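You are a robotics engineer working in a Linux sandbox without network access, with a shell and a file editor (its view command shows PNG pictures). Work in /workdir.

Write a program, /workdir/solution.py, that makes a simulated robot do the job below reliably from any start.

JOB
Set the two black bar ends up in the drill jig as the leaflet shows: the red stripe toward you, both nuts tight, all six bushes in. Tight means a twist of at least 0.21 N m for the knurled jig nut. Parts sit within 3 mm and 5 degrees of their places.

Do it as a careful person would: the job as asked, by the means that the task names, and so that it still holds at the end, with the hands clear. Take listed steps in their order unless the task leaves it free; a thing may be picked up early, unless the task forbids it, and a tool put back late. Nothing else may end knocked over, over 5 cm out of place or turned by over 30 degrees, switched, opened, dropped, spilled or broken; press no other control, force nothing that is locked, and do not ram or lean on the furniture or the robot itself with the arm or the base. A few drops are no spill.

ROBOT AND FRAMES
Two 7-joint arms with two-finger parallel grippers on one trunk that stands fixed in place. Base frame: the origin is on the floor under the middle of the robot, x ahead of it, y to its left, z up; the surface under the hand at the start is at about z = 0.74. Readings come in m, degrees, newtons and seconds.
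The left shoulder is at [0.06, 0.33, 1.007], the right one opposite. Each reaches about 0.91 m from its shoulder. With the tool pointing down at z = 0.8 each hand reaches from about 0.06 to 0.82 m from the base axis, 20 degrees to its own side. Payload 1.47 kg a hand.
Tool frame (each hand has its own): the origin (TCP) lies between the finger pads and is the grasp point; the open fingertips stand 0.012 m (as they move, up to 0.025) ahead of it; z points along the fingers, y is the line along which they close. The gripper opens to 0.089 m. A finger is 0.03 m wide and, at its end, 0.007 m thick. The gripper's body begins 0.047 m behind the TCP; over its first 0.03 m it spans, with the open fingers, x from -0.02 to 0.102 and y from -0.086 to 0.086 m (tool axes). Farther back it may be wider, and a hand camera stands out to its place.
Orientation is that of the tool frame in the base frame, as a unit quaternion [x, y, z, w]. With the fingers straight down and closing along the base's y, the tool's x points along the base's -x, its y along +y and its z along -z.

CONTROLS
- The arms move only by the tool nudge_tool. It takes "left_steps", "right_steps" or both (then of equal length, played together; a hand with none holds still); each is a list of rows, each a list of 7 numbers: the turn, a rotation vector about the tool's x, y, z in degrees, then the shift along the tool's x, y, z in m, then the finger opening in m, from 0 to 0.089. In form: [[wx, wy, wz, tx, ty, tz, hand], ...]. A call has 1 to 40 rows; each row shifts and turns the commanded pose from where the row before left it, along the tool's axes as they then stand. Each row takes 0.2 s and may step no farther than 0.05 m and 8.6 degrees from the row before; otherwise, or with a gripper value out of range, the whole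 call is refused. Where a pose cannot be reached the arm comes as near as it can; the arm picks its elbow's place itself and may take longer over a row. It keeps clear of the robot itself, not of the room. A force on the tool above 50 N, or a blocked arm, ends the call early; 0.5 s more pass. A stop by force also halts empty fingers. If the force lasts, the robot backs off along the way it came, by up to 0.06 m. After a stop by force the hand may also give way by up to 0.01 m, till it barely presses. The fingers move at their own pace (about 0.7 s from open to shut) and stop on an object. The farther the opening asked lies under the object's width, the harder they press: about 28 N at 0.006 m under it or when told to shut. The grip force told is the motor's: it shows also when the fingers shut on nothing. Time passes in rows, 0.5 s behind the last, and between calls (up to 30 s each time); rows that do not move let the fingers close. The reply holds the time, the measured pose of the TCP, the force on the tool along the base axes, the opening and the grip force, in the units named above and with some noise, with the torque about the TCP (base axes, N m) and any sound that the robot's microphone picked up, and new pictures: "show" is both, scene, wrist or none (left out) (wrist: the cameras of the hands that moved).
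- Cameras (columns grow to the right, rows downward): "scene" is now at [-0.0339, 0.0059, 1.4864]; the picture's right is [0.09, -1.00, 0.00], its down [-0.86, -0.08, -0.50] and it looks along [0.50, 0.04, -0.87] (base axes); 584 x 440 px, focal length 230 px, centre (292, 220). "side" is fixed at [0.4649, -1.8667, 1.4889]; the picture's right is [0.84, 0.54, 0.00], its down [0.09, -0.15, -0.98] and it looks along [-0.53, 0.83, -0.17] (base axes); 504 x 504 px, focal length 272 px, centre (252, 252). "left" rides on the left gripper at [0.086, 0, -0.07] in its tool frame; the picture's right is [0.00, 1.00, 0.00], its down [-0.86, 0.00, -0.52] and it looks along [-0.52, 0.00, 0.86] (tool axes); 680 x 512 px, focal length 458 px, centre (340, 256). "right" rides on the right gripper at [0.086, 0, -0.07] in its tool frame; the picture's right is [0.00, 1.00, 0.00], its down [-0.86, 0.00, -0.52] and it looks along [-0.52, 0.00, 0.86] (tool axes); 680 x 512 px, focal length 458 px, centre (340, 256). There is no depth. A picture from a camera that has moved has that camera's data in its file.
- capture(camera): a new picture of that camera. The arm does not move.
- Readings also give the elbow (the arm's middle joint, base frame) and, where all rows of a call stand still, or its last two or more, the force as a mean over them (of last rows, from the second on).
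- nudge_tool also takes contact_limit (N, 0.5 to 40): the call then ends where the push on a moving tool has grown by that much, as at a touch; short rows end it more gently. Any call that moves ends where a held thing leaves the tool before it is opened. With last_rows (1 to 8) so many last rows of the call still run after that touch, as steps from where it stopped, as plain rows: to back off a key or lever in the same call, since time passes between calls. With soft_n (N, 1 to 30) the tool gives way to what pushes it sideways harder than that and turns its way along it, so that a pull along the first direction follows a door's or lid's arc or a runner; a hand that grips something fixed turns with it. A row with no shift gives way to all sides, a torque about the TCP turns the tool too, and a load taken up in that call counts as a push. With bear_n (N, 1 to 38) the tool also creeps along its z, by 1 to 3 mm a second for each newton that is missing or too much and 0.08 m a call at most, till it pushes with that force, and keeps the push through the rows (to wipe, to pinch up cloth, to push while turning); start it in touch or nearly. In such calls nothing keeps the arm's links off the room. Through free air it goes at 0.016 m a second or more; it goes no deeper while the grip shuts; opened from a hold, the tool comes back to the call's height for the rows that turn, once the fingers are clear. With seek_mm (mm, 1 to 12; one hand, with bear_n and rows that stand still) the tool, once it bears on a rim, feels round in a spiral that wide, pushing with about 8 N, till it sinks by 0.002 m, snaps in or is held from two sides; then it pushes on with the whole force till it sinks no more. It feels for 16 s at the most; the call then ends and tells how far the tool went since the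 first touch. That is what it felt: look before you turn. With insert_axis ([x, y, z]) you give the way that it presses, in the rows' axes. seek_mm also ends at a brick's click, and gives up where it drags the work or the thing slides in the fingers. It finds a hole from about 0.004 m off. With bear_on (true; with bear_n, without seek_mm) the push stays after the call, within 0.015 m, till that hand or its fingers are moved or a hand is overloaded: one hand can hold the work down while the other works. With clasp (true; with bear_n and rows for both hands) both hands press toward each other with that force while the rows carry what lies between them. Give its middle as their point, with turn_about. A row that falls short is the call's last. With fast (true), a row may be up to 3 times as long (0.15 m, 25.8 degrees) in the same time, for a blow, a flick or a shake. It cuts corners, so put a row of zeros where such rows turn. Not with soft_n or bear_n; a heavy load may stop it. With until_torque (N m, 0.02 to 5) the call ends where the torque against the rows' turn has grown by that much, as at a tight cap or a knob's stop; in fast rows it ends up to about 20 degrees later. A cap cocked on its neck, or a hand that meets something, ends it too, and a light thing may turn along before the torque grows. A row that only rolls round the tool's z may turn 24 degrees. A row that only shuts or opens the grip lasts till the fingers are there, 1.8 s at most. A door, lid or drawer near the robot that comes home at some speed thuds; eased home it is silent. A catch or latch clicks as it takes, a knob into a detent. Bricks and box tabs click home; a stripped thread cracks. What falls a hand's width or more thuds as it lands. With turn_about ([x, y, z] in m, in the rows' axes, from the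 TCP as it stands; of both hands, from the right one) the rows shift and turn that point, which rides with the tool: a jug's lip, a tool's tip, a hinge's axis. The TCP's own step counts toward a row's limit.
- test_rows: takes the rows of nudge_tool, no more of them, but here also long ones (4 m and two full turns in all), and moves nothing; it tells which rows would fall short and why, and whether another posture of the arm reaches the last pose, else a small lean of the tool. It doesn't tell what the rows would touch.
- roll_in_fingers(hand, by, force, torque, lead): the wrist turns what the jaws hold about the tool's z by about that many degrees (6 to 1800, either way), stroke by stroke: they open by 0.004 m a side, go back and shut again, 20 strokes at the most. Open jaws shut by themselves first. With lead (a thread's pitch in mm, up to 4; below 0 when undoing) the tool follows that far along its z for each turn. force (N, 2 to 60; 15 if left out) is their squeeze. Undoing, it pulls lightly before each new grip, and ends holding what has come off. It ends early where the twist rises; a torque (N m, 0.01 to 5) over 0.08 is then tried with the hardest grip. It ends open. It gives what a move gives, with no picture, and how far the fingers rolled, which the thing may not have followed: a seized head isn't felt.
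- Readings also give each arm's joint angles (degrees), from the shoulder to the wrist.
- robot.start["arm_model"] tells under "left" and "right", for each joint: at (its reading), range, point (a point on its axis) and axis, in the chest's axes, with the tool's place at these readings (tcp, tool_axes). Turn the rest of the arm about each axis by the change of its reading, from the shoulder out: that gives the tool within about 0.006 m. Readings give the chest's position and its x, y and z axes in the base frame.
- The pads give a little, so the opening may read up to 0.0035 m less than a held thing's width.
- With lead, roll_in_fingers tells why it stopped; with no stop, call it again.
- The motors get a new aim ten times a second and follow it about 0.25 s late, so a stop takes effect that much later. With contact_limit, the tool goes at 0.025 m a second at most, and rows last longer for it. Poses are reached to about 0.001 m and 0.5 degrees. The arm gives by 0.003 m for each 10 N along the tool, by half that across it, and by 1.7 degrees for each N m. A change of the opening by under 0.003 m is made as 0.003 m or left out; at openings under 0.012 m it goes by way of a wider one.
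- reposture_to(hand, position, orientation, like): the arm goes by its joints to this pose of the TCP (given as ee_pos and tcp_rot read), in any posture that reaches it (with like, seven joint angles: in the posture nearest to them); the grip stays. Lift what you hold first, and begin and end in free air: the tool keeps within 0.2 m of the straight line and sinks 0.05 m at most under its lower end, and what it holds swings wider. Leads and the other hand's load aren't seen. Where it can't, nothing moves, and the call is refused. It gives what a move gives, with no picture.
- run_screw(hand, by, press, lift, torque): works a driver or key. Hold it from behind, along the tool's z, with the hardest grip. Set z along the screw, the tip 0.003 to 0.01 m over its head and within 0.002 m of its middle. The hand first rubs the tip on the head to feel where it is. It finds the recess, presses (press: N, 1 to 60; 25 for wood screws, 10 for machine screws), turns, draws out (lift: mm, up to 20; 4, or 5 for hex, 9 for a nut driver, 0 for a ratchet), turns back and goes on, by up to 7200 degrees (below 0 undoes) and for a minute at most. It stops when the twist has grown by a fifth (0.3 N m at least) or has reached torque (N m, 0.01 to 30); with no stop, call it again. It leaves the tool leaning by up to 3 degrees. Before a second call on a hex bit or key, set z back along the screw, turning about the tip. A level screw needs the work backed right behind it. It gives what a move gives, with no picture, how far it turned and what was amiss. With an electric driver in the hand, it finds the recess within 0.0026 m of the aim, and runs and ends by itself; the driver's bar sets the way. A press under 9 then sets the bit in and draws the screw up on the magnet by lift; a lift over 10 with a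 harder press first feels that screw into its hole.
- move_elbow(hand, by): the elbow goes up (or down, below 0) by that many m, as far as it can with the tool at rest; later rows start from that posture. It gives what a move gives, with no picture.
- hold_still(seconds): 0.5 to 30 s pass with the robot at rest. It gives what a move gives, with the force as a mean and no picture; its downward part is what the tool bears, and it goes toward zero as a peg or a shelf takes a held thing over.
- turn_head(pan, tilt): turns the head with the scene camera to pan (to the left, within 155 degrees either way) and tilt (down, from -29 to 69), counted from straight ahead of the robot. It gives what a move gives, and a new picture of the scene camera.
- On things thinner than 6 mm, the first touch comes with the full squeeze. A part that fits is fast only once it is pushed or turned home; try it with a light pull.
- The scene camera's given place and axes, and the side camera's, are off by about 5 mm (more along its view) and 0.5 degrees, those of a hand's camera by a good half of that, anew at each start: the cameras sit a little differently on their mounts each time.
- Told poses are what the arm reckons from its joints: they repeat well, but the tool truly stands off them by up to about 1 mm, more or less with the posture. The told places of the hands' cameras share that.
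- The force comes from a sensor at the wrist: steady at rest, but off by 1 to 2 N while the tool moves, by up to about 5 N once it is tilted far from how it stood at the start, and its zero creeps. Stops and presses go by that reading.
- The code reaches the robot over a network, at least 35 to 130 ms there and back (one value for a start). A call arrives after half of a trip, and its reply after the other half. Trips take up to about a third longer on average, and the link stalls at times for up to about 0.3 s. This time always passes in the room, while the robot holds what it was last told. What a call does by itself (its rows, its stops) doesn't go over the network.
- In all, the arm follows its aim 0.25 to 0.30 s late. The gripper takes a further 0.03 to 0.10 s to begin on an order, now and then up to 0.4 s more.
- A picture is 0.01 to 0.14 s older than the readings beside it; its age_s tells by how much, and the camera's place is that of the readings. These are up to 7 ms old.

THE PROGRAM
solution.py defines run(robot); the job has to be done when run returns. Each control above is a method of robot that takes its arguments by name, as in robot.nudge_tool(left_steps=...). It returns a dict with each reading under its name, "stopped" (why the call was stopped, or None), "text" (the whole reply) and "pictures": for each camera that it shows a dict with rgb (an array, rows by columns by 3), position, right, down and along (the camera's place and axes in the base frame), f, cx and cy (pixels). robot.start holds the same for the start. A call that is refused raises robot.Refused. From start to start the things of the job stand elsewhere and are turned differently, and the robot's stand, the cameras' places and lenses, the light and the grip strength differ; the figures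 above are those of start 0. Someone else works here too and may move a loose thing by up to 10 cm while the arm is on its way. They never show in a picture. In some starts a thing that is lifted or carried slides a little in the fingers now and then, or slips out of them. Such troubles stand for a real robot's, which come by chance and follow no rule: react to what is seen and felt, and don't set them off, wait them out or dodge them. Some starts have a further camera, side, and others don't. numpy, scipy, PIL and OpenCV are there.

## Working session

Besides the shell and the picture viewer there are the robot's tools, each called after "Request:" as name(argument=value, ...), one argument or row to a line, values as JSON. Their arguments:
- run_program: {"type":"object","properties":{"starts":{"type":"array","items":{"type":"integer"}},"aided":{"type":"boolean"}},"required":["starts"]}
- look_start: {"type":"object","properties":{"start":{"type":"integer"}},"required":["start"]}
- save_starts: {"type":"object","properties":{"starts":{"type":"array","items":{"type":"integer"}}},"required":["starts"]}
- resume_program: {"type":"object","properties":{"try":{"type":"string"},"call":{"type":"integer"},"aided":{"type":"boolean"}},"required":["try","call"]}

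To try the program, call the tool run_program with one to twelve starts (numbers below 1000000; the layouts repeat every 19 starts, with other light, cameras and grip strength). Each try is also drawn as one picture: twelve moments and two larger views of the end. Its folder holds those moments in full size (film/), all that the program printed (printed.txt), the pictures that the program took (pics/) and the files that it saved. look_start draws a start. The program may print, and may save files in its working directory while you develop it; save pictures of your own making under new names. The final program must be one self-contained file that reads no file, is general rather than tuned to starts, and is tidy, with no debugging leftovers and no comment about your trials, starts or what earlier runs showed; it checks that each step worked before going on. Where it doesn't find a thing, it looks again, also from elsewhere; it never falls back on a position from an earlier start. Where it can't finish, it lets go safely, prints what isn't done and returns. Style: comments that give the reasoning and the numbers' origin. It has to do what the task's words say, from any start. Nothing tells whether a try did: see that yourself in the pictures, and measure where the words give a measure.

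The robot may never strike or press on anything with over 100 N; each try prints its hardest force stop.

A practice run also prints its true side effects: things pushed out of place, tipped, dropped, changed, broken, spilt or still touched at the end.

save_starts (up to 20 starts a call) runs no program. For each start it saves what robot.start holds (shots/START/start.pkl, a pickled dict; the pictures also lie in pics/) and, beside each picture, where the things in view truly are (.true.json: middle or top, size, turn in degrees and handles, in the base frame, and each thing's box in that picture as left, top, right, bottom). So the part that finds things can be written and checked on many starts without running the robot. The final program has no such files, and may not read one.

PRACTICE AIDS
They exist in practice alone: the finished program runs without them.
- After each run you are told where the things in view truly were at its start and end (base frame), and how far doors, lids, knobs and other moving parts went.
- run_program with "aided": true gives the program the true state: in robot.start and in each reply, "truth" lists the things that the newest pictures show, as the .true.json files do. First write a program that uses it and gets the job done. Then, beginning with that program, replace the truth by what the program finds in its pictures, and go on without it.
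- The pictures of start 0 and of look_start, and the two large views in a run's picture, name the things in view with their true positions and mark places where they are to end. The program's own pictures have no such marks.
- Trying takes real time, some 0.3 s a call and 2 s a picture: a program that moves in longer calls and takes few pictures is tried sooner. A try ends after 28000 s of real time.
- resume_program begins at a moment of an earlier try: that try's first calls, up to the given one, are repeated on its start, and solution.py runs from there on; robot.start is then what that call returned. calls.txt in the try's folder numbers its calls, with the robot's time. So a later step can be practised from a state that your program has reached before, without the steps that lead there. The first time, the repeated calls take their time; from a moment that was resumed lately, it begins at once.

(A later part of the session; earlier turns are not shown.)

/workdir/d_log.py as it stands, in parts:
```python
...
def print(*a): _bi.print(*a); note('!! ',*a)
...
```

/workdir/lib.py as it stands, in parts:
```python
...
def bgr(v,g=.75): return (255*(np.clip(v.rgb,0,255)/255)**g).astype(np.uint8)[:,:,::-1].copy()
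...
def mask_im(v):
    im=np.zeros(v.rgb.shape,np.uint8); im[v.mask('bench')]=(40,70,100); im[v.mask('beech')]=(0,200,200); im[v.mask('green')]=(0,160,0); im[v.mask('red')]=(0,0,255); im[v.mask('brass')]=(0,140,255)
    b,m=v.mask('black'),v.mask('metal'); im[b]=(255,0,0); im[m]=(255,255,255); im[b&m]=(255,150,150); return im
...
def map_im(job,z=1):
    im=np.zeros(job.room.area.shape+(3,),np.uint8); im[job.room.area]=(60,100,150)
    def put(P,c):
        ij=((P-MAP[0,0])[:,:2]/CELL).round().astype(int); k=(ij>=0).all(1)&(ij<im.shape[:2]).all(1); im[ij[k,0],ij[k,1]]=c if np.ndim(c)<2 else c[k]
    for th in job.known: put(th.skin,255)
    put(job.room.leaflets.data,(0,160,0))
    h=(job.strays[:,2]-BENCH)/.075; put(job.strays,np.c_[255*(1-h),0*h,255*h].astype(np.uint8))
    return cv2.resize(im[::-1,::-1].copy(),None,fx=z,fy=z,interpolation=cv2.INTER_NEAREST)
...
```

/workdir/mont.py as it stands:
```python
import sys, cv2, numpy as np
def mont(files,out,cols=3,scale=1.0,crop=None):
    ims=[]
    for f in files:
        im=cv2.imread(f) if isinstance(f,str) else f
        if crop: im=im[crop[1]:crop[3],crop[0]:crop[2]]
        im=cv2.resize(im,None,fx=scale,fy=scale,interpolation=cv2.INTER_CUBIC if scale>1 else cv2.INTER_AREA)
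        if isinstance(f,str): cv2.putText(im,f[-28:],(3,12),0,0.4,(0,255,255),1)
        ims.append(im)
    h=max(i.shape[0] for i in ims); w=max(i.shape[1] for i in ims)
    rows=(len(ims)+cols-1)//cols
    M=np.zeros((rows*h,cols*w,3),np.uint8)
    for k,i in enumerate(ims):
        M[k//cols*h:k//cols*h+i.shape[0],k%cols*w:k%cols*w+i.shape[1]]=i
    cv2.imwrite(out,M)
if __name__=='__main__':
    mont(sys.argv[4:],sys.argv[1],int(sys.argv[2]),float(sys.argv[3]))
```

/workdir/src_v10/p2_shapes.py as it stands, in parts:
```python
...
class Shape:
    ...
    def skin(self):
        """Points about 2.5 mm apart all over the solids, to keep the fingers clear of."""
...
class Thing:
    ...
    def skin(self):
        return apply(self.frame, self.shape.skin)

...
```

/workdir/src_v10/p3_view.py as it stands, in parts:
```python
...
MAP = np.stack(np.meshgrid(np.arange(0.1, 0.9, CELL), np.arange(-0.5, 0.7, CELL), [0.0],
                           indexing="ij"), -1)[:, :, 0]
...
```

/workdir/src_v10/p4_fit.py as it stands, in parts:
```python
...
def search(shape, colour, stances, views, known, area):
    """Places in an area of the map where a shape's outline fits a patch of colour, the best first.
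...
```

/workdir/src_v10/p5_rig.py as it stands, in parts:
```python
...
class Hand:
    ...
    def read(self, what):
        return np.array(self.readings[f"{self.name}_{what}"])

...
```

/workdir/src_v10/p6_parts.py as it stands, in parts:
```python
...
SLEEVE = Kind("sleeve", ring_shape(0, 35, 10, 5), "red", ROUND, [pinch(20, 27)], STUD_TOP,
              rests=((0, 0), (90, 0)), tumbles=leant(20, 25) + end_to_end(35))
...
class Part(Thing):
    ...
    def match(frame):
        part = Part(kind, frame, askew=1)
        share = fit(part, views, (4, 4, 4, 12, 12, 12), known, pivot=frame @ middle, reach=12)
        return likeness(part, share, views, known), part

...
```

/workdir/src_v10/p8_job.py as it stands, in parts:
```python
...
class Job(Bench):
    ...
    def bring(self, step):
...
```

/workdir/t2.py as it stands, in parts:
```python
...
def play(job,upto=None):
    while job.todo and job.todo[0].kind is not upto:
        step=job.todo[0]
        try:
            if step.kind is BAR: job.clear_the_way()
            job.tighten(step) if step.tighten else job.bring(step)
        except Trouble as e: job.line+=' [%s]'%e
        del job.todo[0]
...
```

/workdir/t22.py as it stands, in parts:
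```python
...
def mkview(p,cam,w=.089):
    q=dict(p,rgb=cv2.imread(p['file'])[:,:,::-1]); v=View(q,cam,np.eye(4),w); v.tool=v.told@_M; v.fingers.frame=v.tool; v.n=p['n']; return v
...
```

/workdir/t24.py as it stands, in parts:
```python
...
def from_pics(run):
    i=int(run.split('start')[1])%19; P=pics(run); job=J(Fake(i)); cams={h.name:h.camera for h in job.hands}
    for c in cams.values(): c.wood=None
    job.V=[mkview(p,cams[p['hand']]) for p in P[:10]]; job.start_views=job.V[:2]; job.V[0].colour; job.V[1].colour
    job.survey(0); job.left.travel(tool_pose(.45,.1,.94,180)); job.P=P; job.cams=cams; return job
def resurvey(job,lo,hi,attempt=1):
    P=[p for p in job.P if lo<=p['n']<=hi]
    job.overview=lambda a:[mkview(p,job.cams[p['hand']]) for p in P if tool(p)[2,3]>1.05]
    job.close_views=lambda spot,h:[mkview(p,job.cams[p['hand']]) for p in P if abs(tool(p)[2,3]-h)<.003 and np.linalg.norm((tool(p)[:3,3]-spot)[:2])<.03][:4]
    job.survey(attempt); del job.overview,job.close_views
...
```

```bash
cd /workdir && cat src/p0_head.py src/p1_arm.py
```

```text
"""Sets two black bar ends up in the drill jig, in the order of the leaflet.

Everything is found with the two hand cameras: colour gives a part's rough
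place, and its edges, fitted to a model of its shape, give the exact one.
Lengths are in metres and poses are 4 x 4 matrices in the base frame.  The
parts' and the gripper's sizes were measured in close pictures of them.
"""
from contextlib import suppress
from dataclasses import dataclass
from functools import cache, cached_property
from itertools import islice, product

import cv2
import numpy as np
from scipy.spatial import ConvexHull, cKDTree
from scipy.spatial.transform import Rotation

MM = 0.001
BENCH = 0.74                # height of the bench top
HANDS = ("left", "right")
UP = np.array([0.0, 0.0, 1.0])
RANDOM = np.random.default_rng(0)


class Trouble(Exception):
    """A step didn't work; the text says what was seen or felt."""


class Lost(Trouble):
    """A part has got away, and may lie anyhow."""


class OutOfReach(Trouble):
    """An arm can't get to a pose, and hasn't tried to."""


# --------------------------------------------------------------------- poses

def pose(x=0.0, y=0.0, z=0.0, yaw=0.0, pitch=0.0, roll=0.0):
    """A shift, and turns in degrees about z, then the new y, then the new x."""
    out = np.eye(4)
    out[:3, :3] = Rotation.from_euler("ZYX", [yaw, pitch, roll], degrees=True).as_matrix()
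    out[:3, 3] = x, y, z
    return out


def tool_pose(x, y, z, yaw=0.0, lean=0.0):
    """Fingers down, the camera facing along yaw; lean lowers the camera's look."""
    return pose(x, y, z, yaw, lean) @ np.diag([-1.0, 1.0, -1.0, 1.0])


def shifted(frame, shift):
    out = frame.copy()
    out[:3, 3] += shift
    return out


def at_height(frame, z):
    return shifted(frame, UP * (z - frame[2, 3]))


def apply(frame, points):
    return points @ frame[:3, :3].T + frame[:3, 3]


def inverse(frame):
    return np.linalg.inv(frame)


def yaw_of(frame):
    return np.degrees(np.arctan2(frame[1, 0], frame[0, 0]))


def upright(frame):
    return frame[2, 2] > 0.9


def lowest(shape, frame):
    return apply(frame, shape.corners)[:, 2].min()


def turn_between(first, second):
    """The turn from one pose to another, in degrees about the first one's axes."""
    return Rotation.from_matrix(first[:3, :3].T @ second[:3, :3]).as_rotvec(degrees=True)


def distance(first, second):
    return np.linalg.norm(first[:3, 3] - second[:3, 3])


def unit(vectors):
    return vectors / np.maximum(np.linalg.norm(vectors, axis=-1, keepdims=True), 1e-12)
# ---------------------------------------------------------------------- arms

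def tip_length(opening):
    """How far the fingertips stand ahead of the TCP: they swing on 55 mm links."""
    return np.sqrt(0.055 ** 2 - (opening / 2 - 0.009) ** 2) - 0.030


def hand_balls(opening):
    """Balls (x, y, z, radius in the tool frame) that enclose the hand."""
    half, tip = opening / 2, tip_length(opening)
    balls = [(-0.042, 0, -0.100, 0.028), (0.088, 0, -0.075, 0.024)]     # back box, camera
    for side in (1, -1):
        balls += [(0, side * (half + 0.004), tip - 0.014, 0.017),       # finger
                  (0, side * (half + 0.026), tip - 0.068, 0.025),       # knuckle
                  (0, side * 0.022, -0.075, 0.036), (0, side * 0.012, -0.125, 0.043)]
    return np.array(balls)


class Arm:
    """One arm's kinematics, for many postures at a time (angles in radians)."""

    # The third joint's angle sets where the elbow is; these are the ones tried.
    SWIVELS = np.radians([0, 20, -20, 40, -40, 60, -60, 80, -80])

    def __init__(self, start, hand):
        model = start["arm_model"][hand]
        chest, origin = np.array(start["chest axes"]).T, np.array(start["chest position"])
        self.zero = np.radians(model["at"])
        self.limits = np.radians(model["range"])
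        self.points = np.array(model["point"]) @ chest.T + origin
        self.axes = unit(np.array(model["axis"]) @ chest.T)
        self.shoulder = self.points[1]
        self.tool = np.eye(4)
        self.tool[:3, :3] = Rotation.from_matrix(chest @ np.array(model["tool_axes"]).T).as_matrix()
        self.tool[:3, 3] = chest @ model["tcp"] + origin

    def forward(self, angles):
        """The tool's poses, and a point on and the direction of each joint's axis."""
        frames = np.tile(np.eye(4), (len(angles), 1, 1))
        points, axes = [], []
        for joint, (point, axis) in enumerate(zip(self.points, self.axes)):
            points.append(frames[:, :3, :3] @ point + frames[:, :3, 3])
            axes.append(frames[:, :3, :3] @ axis)
            cross = np.cross(np.eye(3), axis)
            by = (angles[:, joint] - self.zero[joint])[:, None, None]
            step = np.tile(np.eye(4), (len(angles), 1, 1))
            step[:, :3, :3] += np.sin(by) * cross + (1 - np.cos(by)) * (cross @ cross)
            step[:, :3, 3] = point - step[:, :3, :3] @ point
            frames = frames @ step
        return frames @ self.tool, np.stack(points, 1), np.stack(axes, 1)

    def postures(self, goals):
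        """Angles [goal, swivel, joint] that reach the goals, and which of them do."""
        shape = (len(goals), len(self.SWIVELS))
        goals = np.repeat(np.array(goals), shape[1], axis=0)
        away = goals[:, :2, 3] - self.shoulder[:2]
        angles = np.tile(np.radians([0.0, 15, 0, 100, 0, 65, 0]), (len(goals), 1))
        angles[:, 2] = np.tile(self.SWIVELS, shape[0])
        angles[:, 0] = self.axes[0, 2] * np.arctan2(away[:, 1], away[:, 0]) - angles[:, 2]
        for count in range(30):
            tools, points, axes = self.forward(angles)
            turn = Rotation.from_matrix(goals[:, :3, :3] @ tools[:, :3, :3].transpose(0, 2, 1))
            miss = np.hstack([goals[:, :3, 3] - tools[:, :3, 3], 0.3 * turn.as_rotvec()])
            if count == 0:              # the wrist alone takes up the yaw
                angles[:, 6] = (turn.as_rotvec() * axes[:, 6]).sum(1)
                continue
            moves = np.concatenate([np.cross(axes, tools[:, None, :3, 3] - points), 0.3 * axes], 2)
            moves[:, 2] = 0
            square = moves.transpose(0, 2, 1) @ moves + 1e-4 * np.eye(6)
            step = (moves @ np.linalg.solve(square, miss[..., None]))[..., 0]
            angles += step * np.minimum(1, 0.4 / (np.abs(step).max(1, keepdims=True) + 1e-12))
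        angles = (angles + np.pi) % (2 * np.pi) - np.pi
        # Stay 3 degrees off the stops, so that fine moves remain possible, and
        # keep the elbow bent: near the stretched arm (under 30 degrees) it is clumsy.
        spare = np.minimum(angles - self.limits[:, 0], self.limits[:, 1] - angles).min(1)
        good = (np.abs(miss).max(1) < 2e-4) & (spare > np.radians(3)) & (angles[:, 3] > np.radians(30))
        return angles.reshape(*shape, 7), good.reshape(shape)

    def lifted(self, posture):
        """A like posture with the tool 0.15 m higher, or the same one if there is none."""
        angles, good = self.postures([shifted(self.forward(posture[None])[0][0], UP * 0.15)])
        return min(angles[good], key=lambda other: np.abs(other - posture).sum(), default=posture)

    def balls(self, angles, carried):
        """Centres [posture, ball, 3] and radii of the arm and of balls on the tool."""
        tools, points, axes = self.forward(angles)
        shoulder, upper, elbow, wrist, flange = (points[:, i] for i in (1, 2, 3, 4, 6))
        along = axes[:, 4] * np.sign(((wrist - elbow) * axes[:, 4]).sum(1))[:, None]
        corner = wrist - 0.3425 * along             # where the forearm's axis begins
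        head = flange - 0.097 * tools[:, :3, 2]     # the top of the last joint
        # The links bulge out sideways at the joints, each to one side of the arm.
        links = [(shoulder, 0.09), (0.7 * shoulder + 0.3 * upper + 0.06 * axes[:, 1], 0.065),
                 (0.3 * shoulder + 0.7 * upper, 0.06), (elbow - 0.03 * axes[:, 3], 0.06),
                 (elbow + 0.07 * axes[:, 3], 0.06), (corner + 0.06 * axes[:, 3], 0.06),
                 (corner + 0.09 * along, 0.065), (corner + 0.18 * along, 0.055),
                 (wrist - 0.07 * along - 0.055 * axes[:, 5], 0.055),
                 (wrist - 0.06 * axes[:, 5], 0.055), (wrist + 0.012 * axes[:, 5], 0.052),
                 (head + 0.008 * axes[:, 5], 0.052), (flange - 0.03 * tools[:, :3, 2], 0.046)]
        on_tool = carried[:, :3] @ tools[:, :3, :3].transpose(0, 2, 1) + tools[:, None, :3, 3]
        centres = np.concatenate([np.stack([c for c, _ in links], 1), on_tool], 1)
        return centres, np.concatenate([[r for _, r in links], carried[:, 3]])
```

```bash
cd /workdir && export OPENBLAS_NUM_THREADS=1 && python3 t22.py 038_start119 | tr ' ' '\n' | sed -n 40,100p | tr '\n' ' '; echo; echo; python3 t22.py 038_start127 | tr ' ' '\n' | tail -100 | tr '\n' ' '; echo; echo; python3 t22.py 038_start122 | tr ' ' '\n' | tail -60 | tr '\n' ' '
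```

```text
189l(420,96,822) 195l(537,-127,860) 197l(536,-128,820) 206l(420,25,833) 217l(420,26,824) 222l(472,208,877) 225l(472,208,809) 233l(472,143,889) 244l(472,142,833) 249l(291,-229,877) 252l(291,-229,809) 261l(470,302,1080) 263l(470,81,1080) 266l(470,-50,1080) 268l(470,199,1080) 271l(291,-227,880) 273l(290,-227,880) 275l(291,-228,880) 278l(292,-227,880) 282l(291,-227,877) 284l(291,-227,809) 294l(470,302,1080) 296l(471,81,1080) 298l(471,-50,1080) 301l(470,200,1080) 303l(600,302,1080) 305l(600,81,1080) 307l(600,200,1080) 311l(473,142,880) 313l(472,142,880) 315l(473,142,880) 317l(473,142,880) 323l(470,302,1080) 325l(470,80,1080) 327l(470,-50,1080) 329l(470,200,1079) 331l(330,302,1080) 333l(330,81,1080) 335l(330,-50,1080) 338l(331,200,1080) 341l(474,143,880) 343l(472,143,880) 345l(472,142,879) 348l(473,142,880) 354l(470,301,1080) 356l(470,81,1080) 358l(470,-50,1079) 360l(470,200,1079) 363l(474,142,880) 366l(473,142,880) 368l(474,141,879) 371l(474,141,880) 376l(470,301,1080) 378l(470,80,1080) 381l(471,-51,1080) 383l(470,200,1080) 386l(473,142,880) 388l(473,142,880) 390l(473,141,880) 393l(474,142,880) 399l(470,301,1080) 

241r(507,60,940) 244r(628,-198,880) 246r(629,-198,880) 248r(630,-198,880) 251r(629,-197,880) 256l(487,322,880) 258l(485,322,881) 260l(486,322,880) 262l(487,322,880) 267l(476,332,861) 269l(476,332,797) 279l(483,210,793) 288l(500,219,877) 290l(500,220,809) 301l(469,300,1080) 303l(470,81,1080) 305l(470,-51,1080) 307l(470,200,1080) 310l(600,299,1080) 312l(600,80,1080) 314l(600,199,1080) 319r(629,-198,880) 321r(629,-198,880) 324r(630,-198,880) 326r(629,-197,880) 330l(500,221,880) 333l(499,220,880) 335l(499,220,880) 337l(500,220,880) 341l(500,220,878) 343l(499,220,809) 352l(522,142,888) 361l(521,142,832) 368r(628,-198,878) 370r(628,-198,809) 378r(522,-22,888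) 386r(521,-23,828) 391r(397,-20,855) 393r(397,-20,781) 401r(522,49,867) 403r(442,49,887) 412r(522,49,842) 417r(314,273,882) 419r(315,273,808) 427r(522,141,862) 434r(522,141,856) 440r(281,-136,882) 442r(282,-136,808) 450r(523,-23,863) 457r(522,-24,857) 464l(640,159,861) 466l(639,159,789) 474l(522,142,872) 483l(522,142,873) 489l(503,-108,861) 491l(502,-109,788) 499l(522,-23,871) 506l(522,-23,872) 511l(521,142,940) 513l(522,141,868) 528l(470,299,1080) 530l(470,80,1080) 532l(470,-51,1080) 534l(469,200,1080) 536l(600,299,1080) 538l(600,80,1080) 540l(600,200,1080) 544l(522,142,940) 546l(522,144,868) 553l(521,145,874) 558l(522,-22,940) 560l(522,-23,868) 570l(521,-21,866) 575l(522,145,932) 577l(521,142,861) 583l(521,142,868) 588l(311,174,879) 590l(312,175,806) 598l(548,95,855) 608l(548,94,856) 613l(295,-37,879) 615l(295,-36,806) 623l(548,24,855) 630l(548,24,856) 635l(308,134,880) 637l(310,134,806) 645l(530,94,855) 652l(530,94,855) 657l(298,3,879) 659l(298,4,806) 667l(531,24,856) 674l(530,25,857) 679l(305,94,879) 681l(306,94,806) 689l(512,94,855) 696l(512,94,856) 701l(301,43,880) 703l(301,43,806) 711l(512,24,855) 717l(511,25,856) 

546l(593,191,851) 551l(350,37,875) 553l(350,37,802) 562l(594,122,851) 569l(593,122,851) 574l(356,199,876) 576l(356,198,802) 584l(578,196,852) 592l(568,193,851) 600l(568,199,851) 609l(578,196,852) 616l(578,196,852) 621l(354,78,875) 623l(355,78,802) 631l(578,126,851) 639l(578,126,851) 644l(356,165,876) 646l(356,166,802) 656l(470,403,1076) 658l(470,81,1076) 660l(470,-52,1076) 662l(470,198,1076) 665l(381,74,876) 667l(377,74,876) 669l(377,70,876) 671l(381,70,876) 675l(355,126,875) 677l(355,126,802) 686l(560,196,851) 692l(559,196,851) 697l(394,71,856) 699l(395,72,786) 707l(558,316,786) 719l(470,403,1076) 721l(470,82,1076) 723l(470,-52,1075) 725l(470,198,1076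) 728l(569,333,876) 730l(565,332,876) 732l(565,328,876) 734l(568,328,876) 741l(470,403,1076) 743l(470,82,1075) 745l(470,-52,1076) 747l(470,198,1076) 749l(600,403,1076) 751l(600,82,1076) 754l(600,198,1076) 757l(568,332,876) 759l(564,331,876) 761l(564,328,876) 763l(568,328,876) 767l(575,344,852) 769l(575,344,786) 777l(425,160,791) 786l(437,156,864) 789l(435,157,791) 797l(561,126,851) 805l(549,123,851) 811l(548,123,852) 
```

View /workdir/runs/038_start119/film.png

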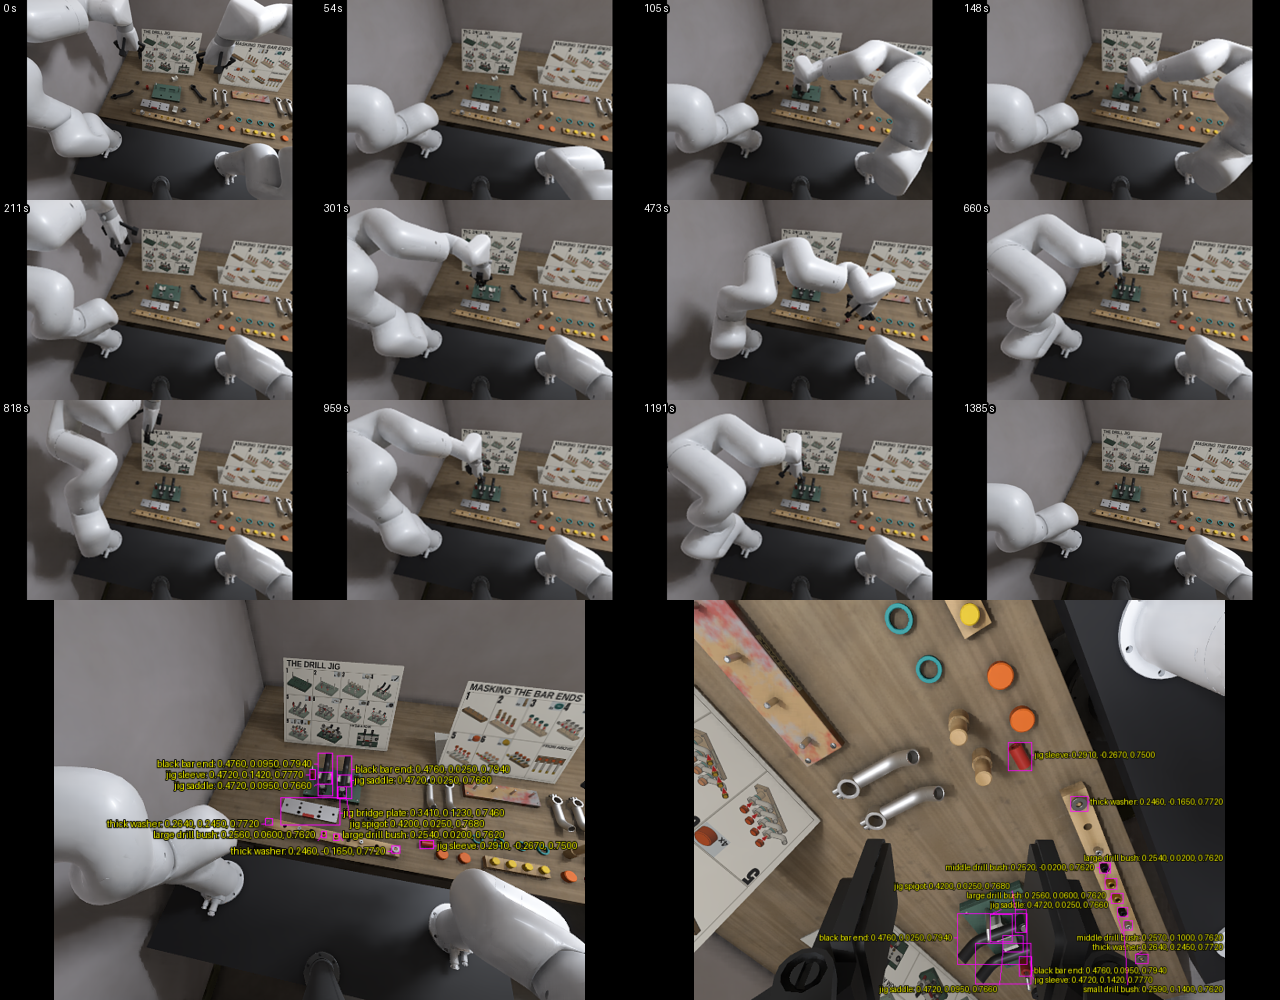

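```bash
cd /workdir && export OPENBLAS_NUM_THREADS=1 && cat > t50.py <<'E'
from t24 import *
import lib
job=from_pics('038_start119'); a=map_im(job,2); v0=job.vacant.copy()
play(job,SLEEVE); job.bring(job.todo[0]); del job.todo[0]; job.fallen={SLEEVE}
_m=lib.matches
def m(kind,*a):
    r=_m(kind,*a)
    if kind is SLEEVE: print([(round(s,2),(p.skin.mean(0)*1e3).round()) for s,p in r])
    return r
lib.matches=m
resurvey(job,294,307)
near=np.linalg.norm(MAP-(.291,-.267,0),axis=2)<.004
print(job.vacant[near].mean(),job.room.area[near].mean())
b=map_im(job,2)
c=cv2.resize((job.vacant[::-1,::-1]*255).astype(np.uint8),None,fx=2,fy=2,interpolation=0)
V=[mkview(p,job.cams[p['hand']]) for p in job.P if p['n'] in (298,301)]
mont([a,b,np.dstack([c]*3),bgr(V[0]),mask_im(V[0]),bgr(V[1])],'v/a.png',3,.5)
E
python3 t50.py
```

```text
[(np.float64(0.12), array([473., 142., 814.])), (np.float64(0.06), array([474., 141., 804.]))]
[(np.float64(0.12), array([473., 142., 814.])), (np.float64(0.06), array([474., 141., 804.]))]
0.0 0.0
```

View /workdir/v/a.png

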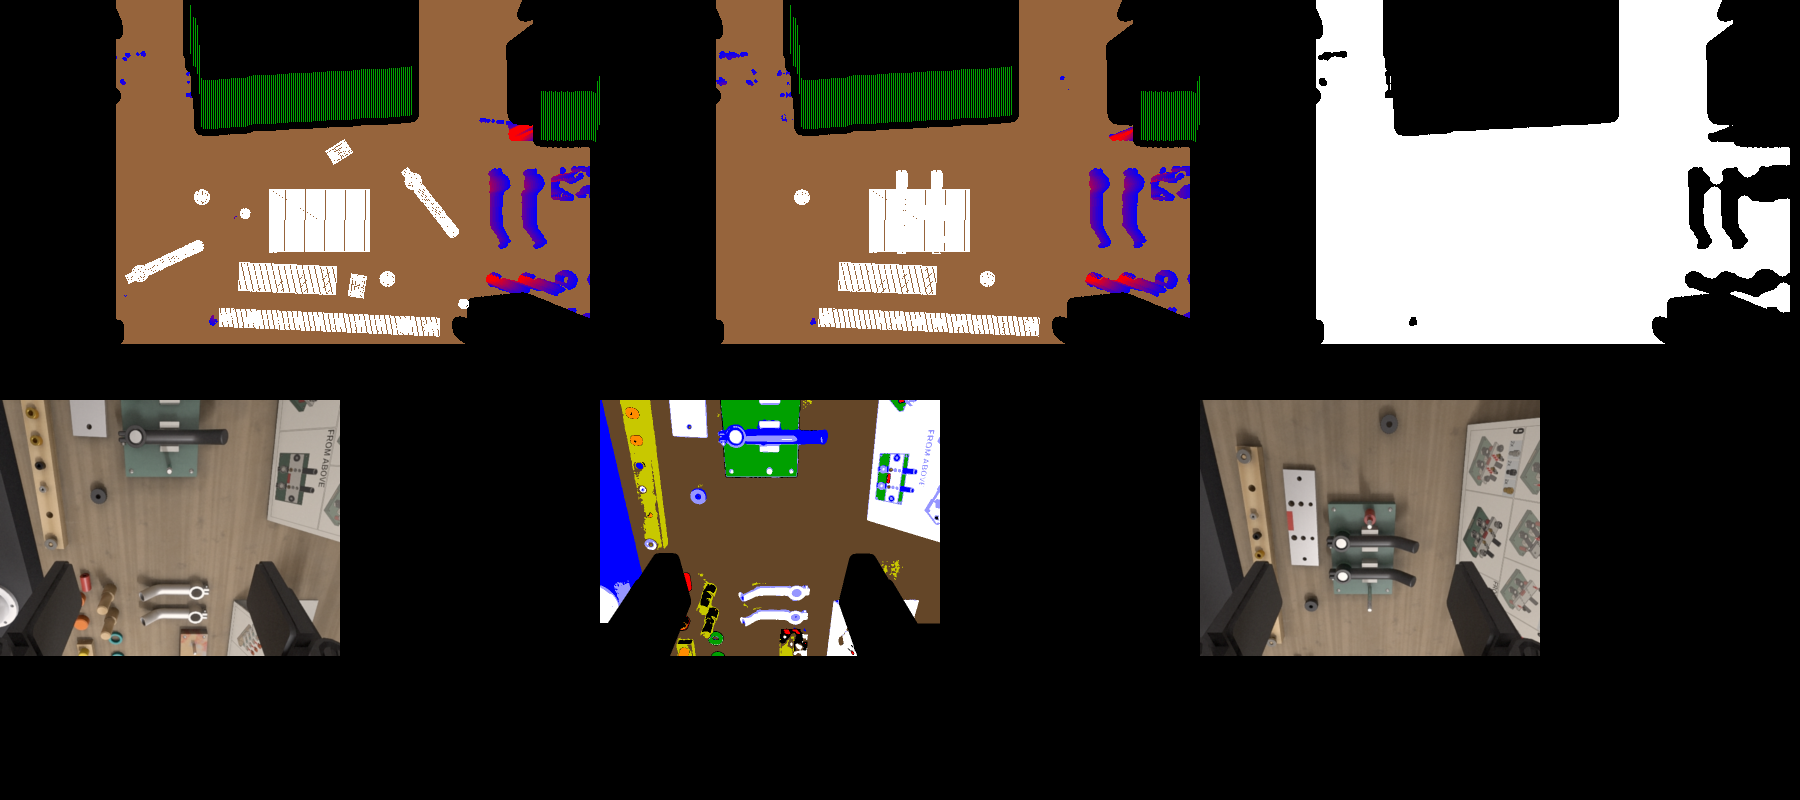

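```bash
cd /workdir && ls runs/038_start127/film runs/038_start122/film; grep -n -B6 -A8 roll_in runs/038_start127/calls.txt | sed -n 1,50p; sed -n 640,720p runs/038_start122/calls.txt | tr '\n' ';'; cat e_res.py | head -40; cat runs/038_start127/pics/513_left.json
```

```text
runs/038_start122/film:
00_0s.png
01_63s.png
02_97s.png
03_160s.png
04_234s.png
05_400s.png
06_590s.png
07_851s.png
08_1026s.png
09_1320s.png
10_1544s.png
11_1851s.png

runs/038_start127/film:
00_0s.png
01_49s.png
02_99s.png
03_140s.png
04_196s.png
05_314s.png
06_442s.png
07_679s.png
08_793s.png
09_1002s.png
10_1298s.png
11_1478s.png
458-458 872.1 s nudge_tool
459-459 872.8 s nudge_tool
460-460 876.5 s nudge_tool
461-461 877.2 s nudge_tool
462-462 878.1 s nudge_tool
463-463 880.1 s nudge_tool
464:464 943.0 s roll_in_fingers
465:465 1002.4 s roll_in_fingers
466:466 1003.4 s roll_in_fingers
467-467 1004.5 s nudge_tool
468-468 1006.9 s nudge_tool
469-469 1008.0 s nudge_tool
470-470 1010.0 s nudge_tool
471-471 1011.2 s nudge_tool
472-472 1012.5 s nudge_tool
473-473 1014.9 s reposture_to
474-474 1015.6 s nudge_tool
--
489-489 1047.9 s nudge_tool
490-490 1048.6 s nudge_tool
491-491 1052.4 s nudge_tool
492-492 1053.2 s nudge_tool
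493-493 1054.3 s nudge_tool
494-494 1056.3 s nudge_tool
495:495 1069.4 s roll_in_fingers
496-496 1070.6 s nudge_tool
497-497 1072.3 s nudge_tool
498-498 1073.1 s nudge_tool
499-499 1074.2 s nudge_tool
500-500 1076.2 s nudge_tool
501-501 1077.6 s reposture_to
502-502 1079.5 s nudge_tool
503-503 1080.3 s nudge_tool
504-504 1084.0 s nudge_tool
505-505 1084.7 s nudge_tool
506-506 1085.6 s nudge_tool
507-507 1087.6 s nudge_tool
508:508 1151.5 s roll_in_fingers
509:509 1210.9 s roll_in_fingers
510:510 1232.2 s roll_in_fingers
511-511 1233.4 s nudge_tool
512-512 1235.2 s nudge_tool
513-513 1235.9 s nudge_tool
514-514 1237.0 s nudge_tool
515-515 1238.9 s nudge_tool
516-516 1240.6 s reposture_to
517-517 1242.2 s nudge_tool
518-518 1242.9 s nudge_tool
519-519 1246.7 s nudge_tool
520-520 1247.4 s nudge_tool
640 1594.9 s nudge_tool;641 1595.8 s nudge_tool;642 1597.8 s nudge_tool;643 1599.6 s nudge_tool;644 1601.2 s nudge_tool;645 1602.8 s nudge_tool;646 1606.9 s reposture_to;647 1612.5 s nudge_tool;648 1613.3 s nudge_tool;649 1614.8 s nudge_tool;650 1617.0 s nudge_tool;651 1618.2 s nudge_tool;652 1620.2 s nudge_tool;653 1621.8 s nudge_tool;654 1624.4 s nudge_tool;655 1626.7 s reposture_to;656 1627.9 s nudge_tool;657 1629.3 s nudge_tool;658 1631.4 s reposture_to;659 1632.2 s nudge_tool;660 1634.7 s reposture_to;661 1636.2 s nudge_tool;662 1641.0 s reposture_to;663 1641.8 s nudge_tool;664 1643.5 s reposture_to;665 1644.3 s nudge_tool;666 1647.4 s nudge_tool;667 1653.1 s reposture_to;668 1653.9 s nudge_tool;669 1656.5 s reposture_to;670 1657.3 s nudge_tool;671 1659.9 s reposture_to;672 1660.7 s nudge_tool;673 1663.3 s reposture_to;674 1664.1 s nudge_tool;675 1680.3 s nudge_tool;676 1683.9 s reposture_to;677 1687.5 s reposture_to;678 1688.7 s nudge_tool;679 1690.1 s nudge_tool;680 1692.3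 s reposture_to;681 1693.2 s nudge_tool;682 1694.8 s reposture_to;683 1695.7 s nudge_tool;684 1700.4 s reposture_to;685 1701.2 s nudge_tool;686 1702.9 s reposture_to;687 1703.7 s nudge_tool;688 1708.8 s reposture_to;689 1709.6 s nudge_tool;690 1711.1 s reposture_to;691 1711.9 s nudge_tool;692 1716.2 s reposture_to;693 1717.1 s nudge_tool;694 1722.2 s nudge_tool;695 1727.7 s reposture_to;696 1728.5 s nudge_tool;697 1731.1 s reposture_to;698 1732.0 s nudge_tool;699 1734.6 s reposture_to;700 1735.4 s nudge_tool;701 1738.0 s reposture_to;702 1738.8 s nudge_tool;703 1755.1 s nudge_tool;704 1761.4 s reposture_to;705 1764.2 s nudge_tool;706 1765.1 s nudge_tool;707 1768.7 s nudge_tool;708 1769.5 s nudge_tool;709 1770.7 s nudge_tool;710 1773.0 s nudge_tool;711 1774.4 s nudge_tool;712 1776.0 s nudge_tool;713 1777.8 s nudge_tool;714 1781.0 s reposture_to;715 1786.4 s nudge_tool;716 1787.2 s nudge_tool;717 1789.3 s nudge_tool;718 1791.8 s nudge_tool;719 1793.1 s nudge_tool;720 1794.9 s nudge_tool;def _work87(self):
    for h in self.hands: h.aim=h.tool; h.opening=float(h.read('width'))
    self.left.at_work,self.right.at_work=True,False; self.hand=self.left
    self.fallen.add(BAR); self.survey(1)
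    try: self.bring(self.todo[0])
    except Trouble as e: print(e)
Job.work=_work87
{"position": [0.5206, 0.2274, 0.9391], "right": [1.0, 0.0016, -0.0007], "down": [0.0018, -0.8572, 0.515], "along": [0.0002, -0.515, -0.8572], "f": 457.6, "cx": 340.0, "cy": 256.0, "age_s": 0.034}
```

View /workdir/runs/038_start127/film.png

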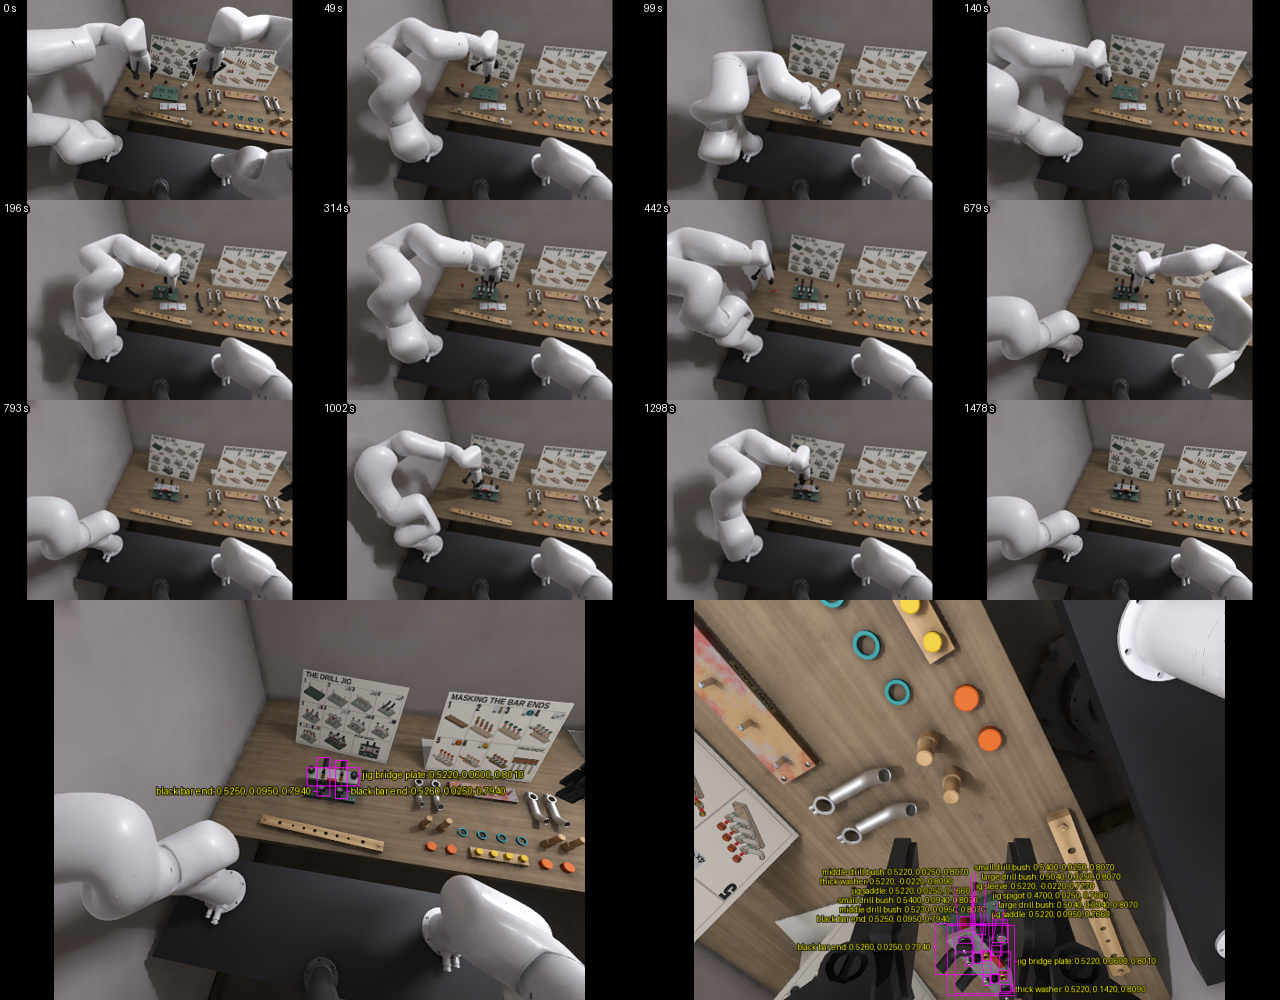

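```bash
cd /workdir && cat build.py && cat > e_drift.py <<'E'
def run(robot):
    r=robot.start
    def show(r): print(round(r['time'],1),r['left_joint angles'],r['left_elbow'],r['left_ee_pos'],r['left_width'],r.get('stopped'))
    show(r)
    for i in range(5):
        r=robot.roll_in_fingers(hand='left',by=360,force=20,torque=.3,lead=1.25); show(r)
        if i==0: print(r['text'][:700])
        if r['stopped'] or r['left_elbow'][1]>.37: break
E
cp e_drift.py solution.py
```

```text
import sys,glob,base64
args=[a for a in sys.argv[1:] if ':' not in a]
parts=sorted(glob.glob('/workdir/src/p*.py'))+args
text='\n\n'.join(open(p).read().strip('\n')+'\n' for p in parts)
for a in sys.argv[1:]:
    if ':' in a:    # RUN:CALL embeds the saved state for resume_program
        d,c=a.split(':'); f=glob.glob(f'/workdir/runs/{d}*/state_{c}.z')[0]
        text+=f'\n_CALL={c}\n_STATE={base64.b64encode(open(f,"rb").read())!r}\n'
open('/workdir/solution.py','w').write(text)
```

Request:
resume_program(
  try="038_start127",
  call=463,
)

```text
start 127: the program ran to its end; ended at 1011 s after 5 calls; force stops 0; side effects: none; picture: runs/039_start127/film.png
truly, at the start (base frame, m): jig bridge plate middle [0.396, -0.01, 0.746], turned -82.0 degrees; jig spigot middle [0.31, 0.219, 0.77], turned -95.0 degrees; jig saddle middle [0.454, 0.206, 0.754], turned 171.0 degrees; black bar end middle [0.465, 0.327, 0.763], turned -121.0 degrees; jig sleeve middle [0.552, 0.262, 0.757], turned -85.0 degrees; thick washer middle [0.315, 0.274, 0.772], turned -95.0 degrees; jig spigot middle [0.287, -0.08, 0.77], turned -95.0 degrees; jig saddle middle [0.613, -0.083, 0.754], turned 131.0 degrees; black bar end middle [0.459, -0.204, 0.763], turned 14.0 degrees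; jig sleeve middle [0.628, -0.198, 0.757], turned 108.0 degrees; thick washer middle [0.282, -0.135, 0.772], turned -95.0 degrees; knurled jig nut middle [0.623, 0.074, 0.748], turned -29.0 degrees; knurled jig nut middle [0.503, -0.107, 0.748], turned 42.0 degrees; jig parts block middle [0.298, 0.07, 0.757], turned -95.0 degrees; wooden spindle middle [0.39, -0.29, 0.776], turned -90.0 degrees; stripped bar end middle [0.536, -0.284, 0.761], turned -180.0 degrees
truly, at the end (base frame, m): jig bridge plate middle [0.522, 0.06, 0.801], turned -90.0 degrees; jig saddle middle [0.522, 0.095, 0.766], turned 90.0 degrees; black bar end middle [0.525, 0.095, 0.794], turned 0.0 degrees; jig sleeve middle [0.522, 0.142, 0.777], turned 46.0 degrees; thick washer middle [0.522, 0.142, 0.809], turned -105.0 degrees; large drill bush middle [0.3, 0.09, 0.762], turned -95.0 degrees; middle drill bush middle [0.303, 0.129, 0.762], turned -95.0 degrees; small drill bush middle [0.306, 0.169, 0.762], turned -95.0 degrees; jig spigot middle [0.47, 0.025, 0.768], turned -72.0 degrees; jig saddle middle [0.522, 0.025, 0.766], turned 90.0 degrees; black bar end middle [0.526, 0.025, 0.794], turned 0.0 degrees; jig sleeve middle [0.522, -0.022, 0.777], turned 134.0 degrees; thick washer middle [0.522, -0.022, 0.809], turned -90.0 degrees; large drill bush middle [0.297, 0.05, 0.762], turned -95.0 degrees; middle drill bush middle [0.294, 0.01, 0.762], turned -95.0 degrees; small drill bush middle [0.291, -0.03, 0.762], turned -95.0 degrees
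880.1 [55.6, 17.0, -35.0, 119.5, 13.1, 47.2, 103.0] [0.1568, 0.242, 1.275] [0.522, 0.142, 0.8504] 0.0368 None
899.3 [23.7, 14.2, -1.5, 119.7, 0.0, 46.1, -67.6] [0.1729, 0.2819, 1.278] [0.5221, 0.1419, 0.8495] 0.0449 None
time: 899.3
left_ee_pos: [0.5221, 0.1419, 0.8495]
left_tcp_rot: [0.708, -0.706, -0.002, -0.003]
left_force: [-0.1, 0.0, 0.6]
left_mean force: [-0.06, -0.07, 0.45]
left_ft_torque: [-0.02, -0.04, 0.0]
left_width: 0.0449
left_gripper_force: 0.0
left_joint angles: [23.7, 14.2, -1.5, 119.7, 0.0, 46.1, -67.6]
left_elbow: [0.1729, 0.2819, 1.278]
right_ee_pos: [0.2999, -0.4197, 1.1499]
right_tcp_rot: [-0.5, 0.866, 0.0, 0.002]
right_force: [-0.1, 0.5, 0.9]
right_mean force: [-0.25, 0.52, 0.88]
right_ft_torque: [-0.08, -0.02, 0.01]
right_width: 0.03
right_gripper_force: 0.1
right_joint angles: [-21.6, -39.7, 0.5, 120.6, 0.5, 98.9, 98.9]
right_elbow: [-0.0761, -0.2759, 1.266]
chest position: [-0.0001, 
927.4 [16.0, 14.2, 6.8, 120.0, -3.7, 45.7, -64.8] [0.1758, 0.2899, 1.2781] [0.5221, 0.1414, 0.8487] 0.0449 None
955.6 [-11.2, 16.9, 35.1, 120.2, -14.5, 46.2, -57.9] [0.19, 0.3251, 1.275] [0.522, 0.1424, 0.8481] 0.0449 None
983.4 [-11.1, 16.9, 35.0, 120.5, -15.0, 45.6, -57.7] [0.19, 0.3251, 1.275] [0.5221, 0.142, 0.8467] 0.0445 None
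1011.3 [-5.6, 15.7, 29.2, 121.2, -12.4, 44.4, -59.6] [0.1851, 0.317, 1.2771] [0.5219, 0.1422, 0.8456] 0.0445 None
```

```bash
cd /workdir && cp final_v10.py solution.py; cat d_log.py; grep -h -i "roll" runs/02[56]*/printed.txt | head -20; ls runs/026_start89; grep -l "forearm\|blocked" runs/*/printed.txt
```

```text
# ---- development logging (not part of the final program)
import pickle as _pickle, sys as _sys, time as _time, io as _io, base64 as _b64, zlib as _zlib, builtins as _bi
_log=open('log.txt','w'); _views=[]; _fits=[]; _n=[0]; _robot=[None]
np.set_printoptions(precision=2,suppress=True,linewidth=200)
def note(*a): _bi.print(*a,file=_log,flush=True)
def print(*a): _bi.print(*a); note('!! ',*a)
def _six(T): return np.r_[T[:3,3]*1e3,Rotation.from_matrix(T[:3,:3]).as_rotvec(degrees=True)]
class _Spy:
    def __init__(s,robot): s._r=robot; s.start=robot.start; s.Refused=robot.Refused; s.job=None
    def __getattr__(s,control):
        def call(**k):
            name=k.get('hand') or ('left' if 'left_steps' in k else 'right')
            try: r=getattr(s._r,control)(**k)
            except s.Refused as e: note('   REFUSED',control,e); raise
            _n[0]+=1
            rows=k.get(name+'_steps'); opts={a:b for a,b in k.items() if not a.endswith('_steps') and a not in('position','orientation','like','hand')}
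            st=str(r['stopped'] or '').replace("the force on the tool changed by as much as was asked; the commanded pose now lies on the row's line, as far along as the tool got",'TOUCH')
            extra={a:b for a,b in r.items() if a not in('pictures','truth','text','stopped','time') and not a.startswith(('left_','right_','chest','head','stopped in')) and 'joints allow' not in a and b}
            note('   c%d %s %s%s %s t%.0f'%(_n[0],name[0],control[:5],len(rows) if rows else '',opts or '',r['time']),(np.array(r[name+'_ee_pos'])*1e3).round(1),'F',np.array(r[name+'_force']),'w%.1f'%(r[name+'_width']*1e3),('q %s like %s'%(np.round(r[name+'_joint angles']),np.round(k['like'])) if 'like' in k else 'q3 %.0f'%r[name+'_joint angles'][2]),'STOP '+st if st else '',extra or '')
            if control=='roll_in_fingers' and r['stopped'] and 'rose to' not in r['stopped']: note('   TEXT',r['text'][:600])
            return r
        return call
_view=Hand.view
def _lview(self,reply):
    v=_view(self,reply); v.n=len(_views); _views.append((self.name,reply['pictures'][self.name],self.tool,float(self.read('width')),reply.get('truth'))); return v
Hand.view=_lview
_fit=fit
def _name(t): return t.kind.name if hasattr(t,'kind') else 'jig' if t.shape is JIG else 'block' if t.shape is BLOCK else '?'
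def fit(thing,views,slack,others=(),pivot=None,**k):
    F=thing.frame; q=_fit(thing,views,slack,others,pivot,**k); P=F if pivot is None else pivot
    who=_sys._getframe(1).f_code.co_name
    if who in('refit','fit'): who=_sys._getframe(2).f_code.co_name
    _fits.append(dict(who=who,name=_name(thing),views=[v.n for v in views],before=F,after=thing.frame,pivot=pivot,slack=slack,mount=views[0].camera.mount,others=[(_name(o),o.frame) for o in others if o is not thing],share=q,k=k))
    if who not in('matches','match'): note('  f%d %s %s v%s share %.2f moved'%(len(_fits)-1,who,_name(thing),[v.n for v in views],q),_six(inverse(P)@thing.frame@inverse(F)@P),*(['agree %.2f'%agreement(thing,thing.kind.colour,views,others)] if who in() else []))
    return q
def _globals():
    G={k:v for k,v in globals().items() if isinstance(v,(Kind,Shape)) or (isinstance(v,type) and v.__module__==Job.__module__)}
    G.update({'step%d'%i:s for i,s in enumerate(STEPS)}); G.update({'shape '+s.kind.name:s.kind.shape for s in STEPS}); G['robot']=_robot[0]; return G
class _P(_pickle.Pickler):
    def __init__(s,f): super().__init__(f); s.ids={id(v):k for k,v in _globals().items()}
    def persistent_id(s,o): return s.ids.get(id(o))
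class _U(_pickle.Unpickler):
    def persistent_load(s,k): return _globals()[k]
def _wrap(cls,name):
    f=getattr(cls,name)
    def g(self,*a,**k):
        note('== %s'%name,*[str(x)+(str((x.frame[:3,3]*1e3).round(1)) if isinstance(x,Part) else '') for x in a if isinstance(x,(Part,Step))])
        if name=='carry_out' and self.vacant is not None:
            if self.vacant is not None: self.start_views=[]
            b=_io.BytesIO(); _P(b).dump(self); open('state_%d.z'%_n[0],'wb').write(_zlib.compress(b.getvalue())); note('   state',_n[0])
        r=f(self,*a,**k)
        if name=='survey': note('   stock',[(str(p),(p.frame[:3,3]*1e3).round().astype(int).tolist())+(() if upright(p.frame) else (p.frame[2,:3].round(2).tolist(),)) for p in self.parts if p.base is None])
        return r
    setattr(cls,name,g)
for _m in ('carry_out','reach_for','insert','put_down','survey','move_aside','free_hand','drag_out'): _wrap(Job,_m)
_puzzle=puzzle_out
def puzzle_out(kind,*a):
    score,part=_puzzle(kind,*a); note('   puzzled',kind.name,round(score,2),(part.skin.mean(0)/MM).round(),part.frame[2,:3].round(2)); return score,part
_push=Job.push_home
def _lpush(self,tool):
    ok=_push(self,tool); note('   home' if ok else '   STUCK',round((self.hand.tool[2,3]-tool[2,3])/MM,2),self.hand.read('force')); return ok
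Job.push_home=_lpush
_refit=refit
def refit(thing,starts,*a,**k):
    q=_refit(thing,starts,*a,**k)
    if _sys._getframe(1).f_code.co_name=='confirm': note('   seen',round(q,2),_six(inverse(starts[0])@thing.frame)) # _confirm
    return q
_run=run
def run(robot):
    global Job
    robot=_robot[0]=_Spy(robot)
    if '_STATE' in globals():
        _n[0]=_CALL; job=_U(_io.BytesIO(_zlib.decompress(_b64.b64decode(_STATE)))).load(); job.left.readings.update(robot.start)
        _new=Job.__new__; _init=Job.__init__
        Job.__init__=lambda self,robot: self.__dict__.update(job.__dict__)
    try: _run(robot)
    finally: _pickle.dump(_views,open('views.pkl','wb')); _pickle.dump(_fits,open('fits.pkl','wb'))
_call=Hand.call; _least=[9,0]
def _lcall(self,control,**a):
    try: return _call(self,control,**a)
    finally:
        c,r=self.balls(self.angles[None],.03); g=self.room.gaps(c,r)[0,:13]
        if g.min()<.022: note('   TIGHT ball',g.argmin(),'%.0f'%(g.min()*1e3),'call',_n[0])
Hand.call=_lcall
calls.txt
film
film.png
pics
printed.txt
solution.py
runs/003_start0/printed.txt
runs/017_start20/printed.txt
runs/017_start24/printed.txt
runs/026_start87/printed.txt
runs/028_start87/printed.txt
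runs/030_start87/printed.txt
runs/034_start81/printed.txt
runs/038_start122/printed.txt
runs/038_start127/printed.txt
```

```bash
cd /workdir && python3 - <<'E'
import glob,re
for f in sorted(glob.glob('runs/*/log.txt')):
    L=open(f).read().split('\n'); out=[]; q=None
    for l in L:
        m=re.search(r' q \[([^\]]*)\]',l)
        if m: q=[int(float(x)) for x in m.group(1).split()]; fresh=True
        m=re.match(r'\s+c\d+ (\w) roll_.* q3 (-?\d+)',l)
        if m:
            if fresh: out.append(' | %s q3=%d q7=%d:'%(m.group(1),q[2],q[6])); fresh=False
            out.append(' '+m.group(2))
    if out: print(f[5:-8],''.join(out))
E
```

```text
Traceback (most recent call last):
  File "<stdin>", line 9, in <module>
NameError: name 'fresh' is not defined
```

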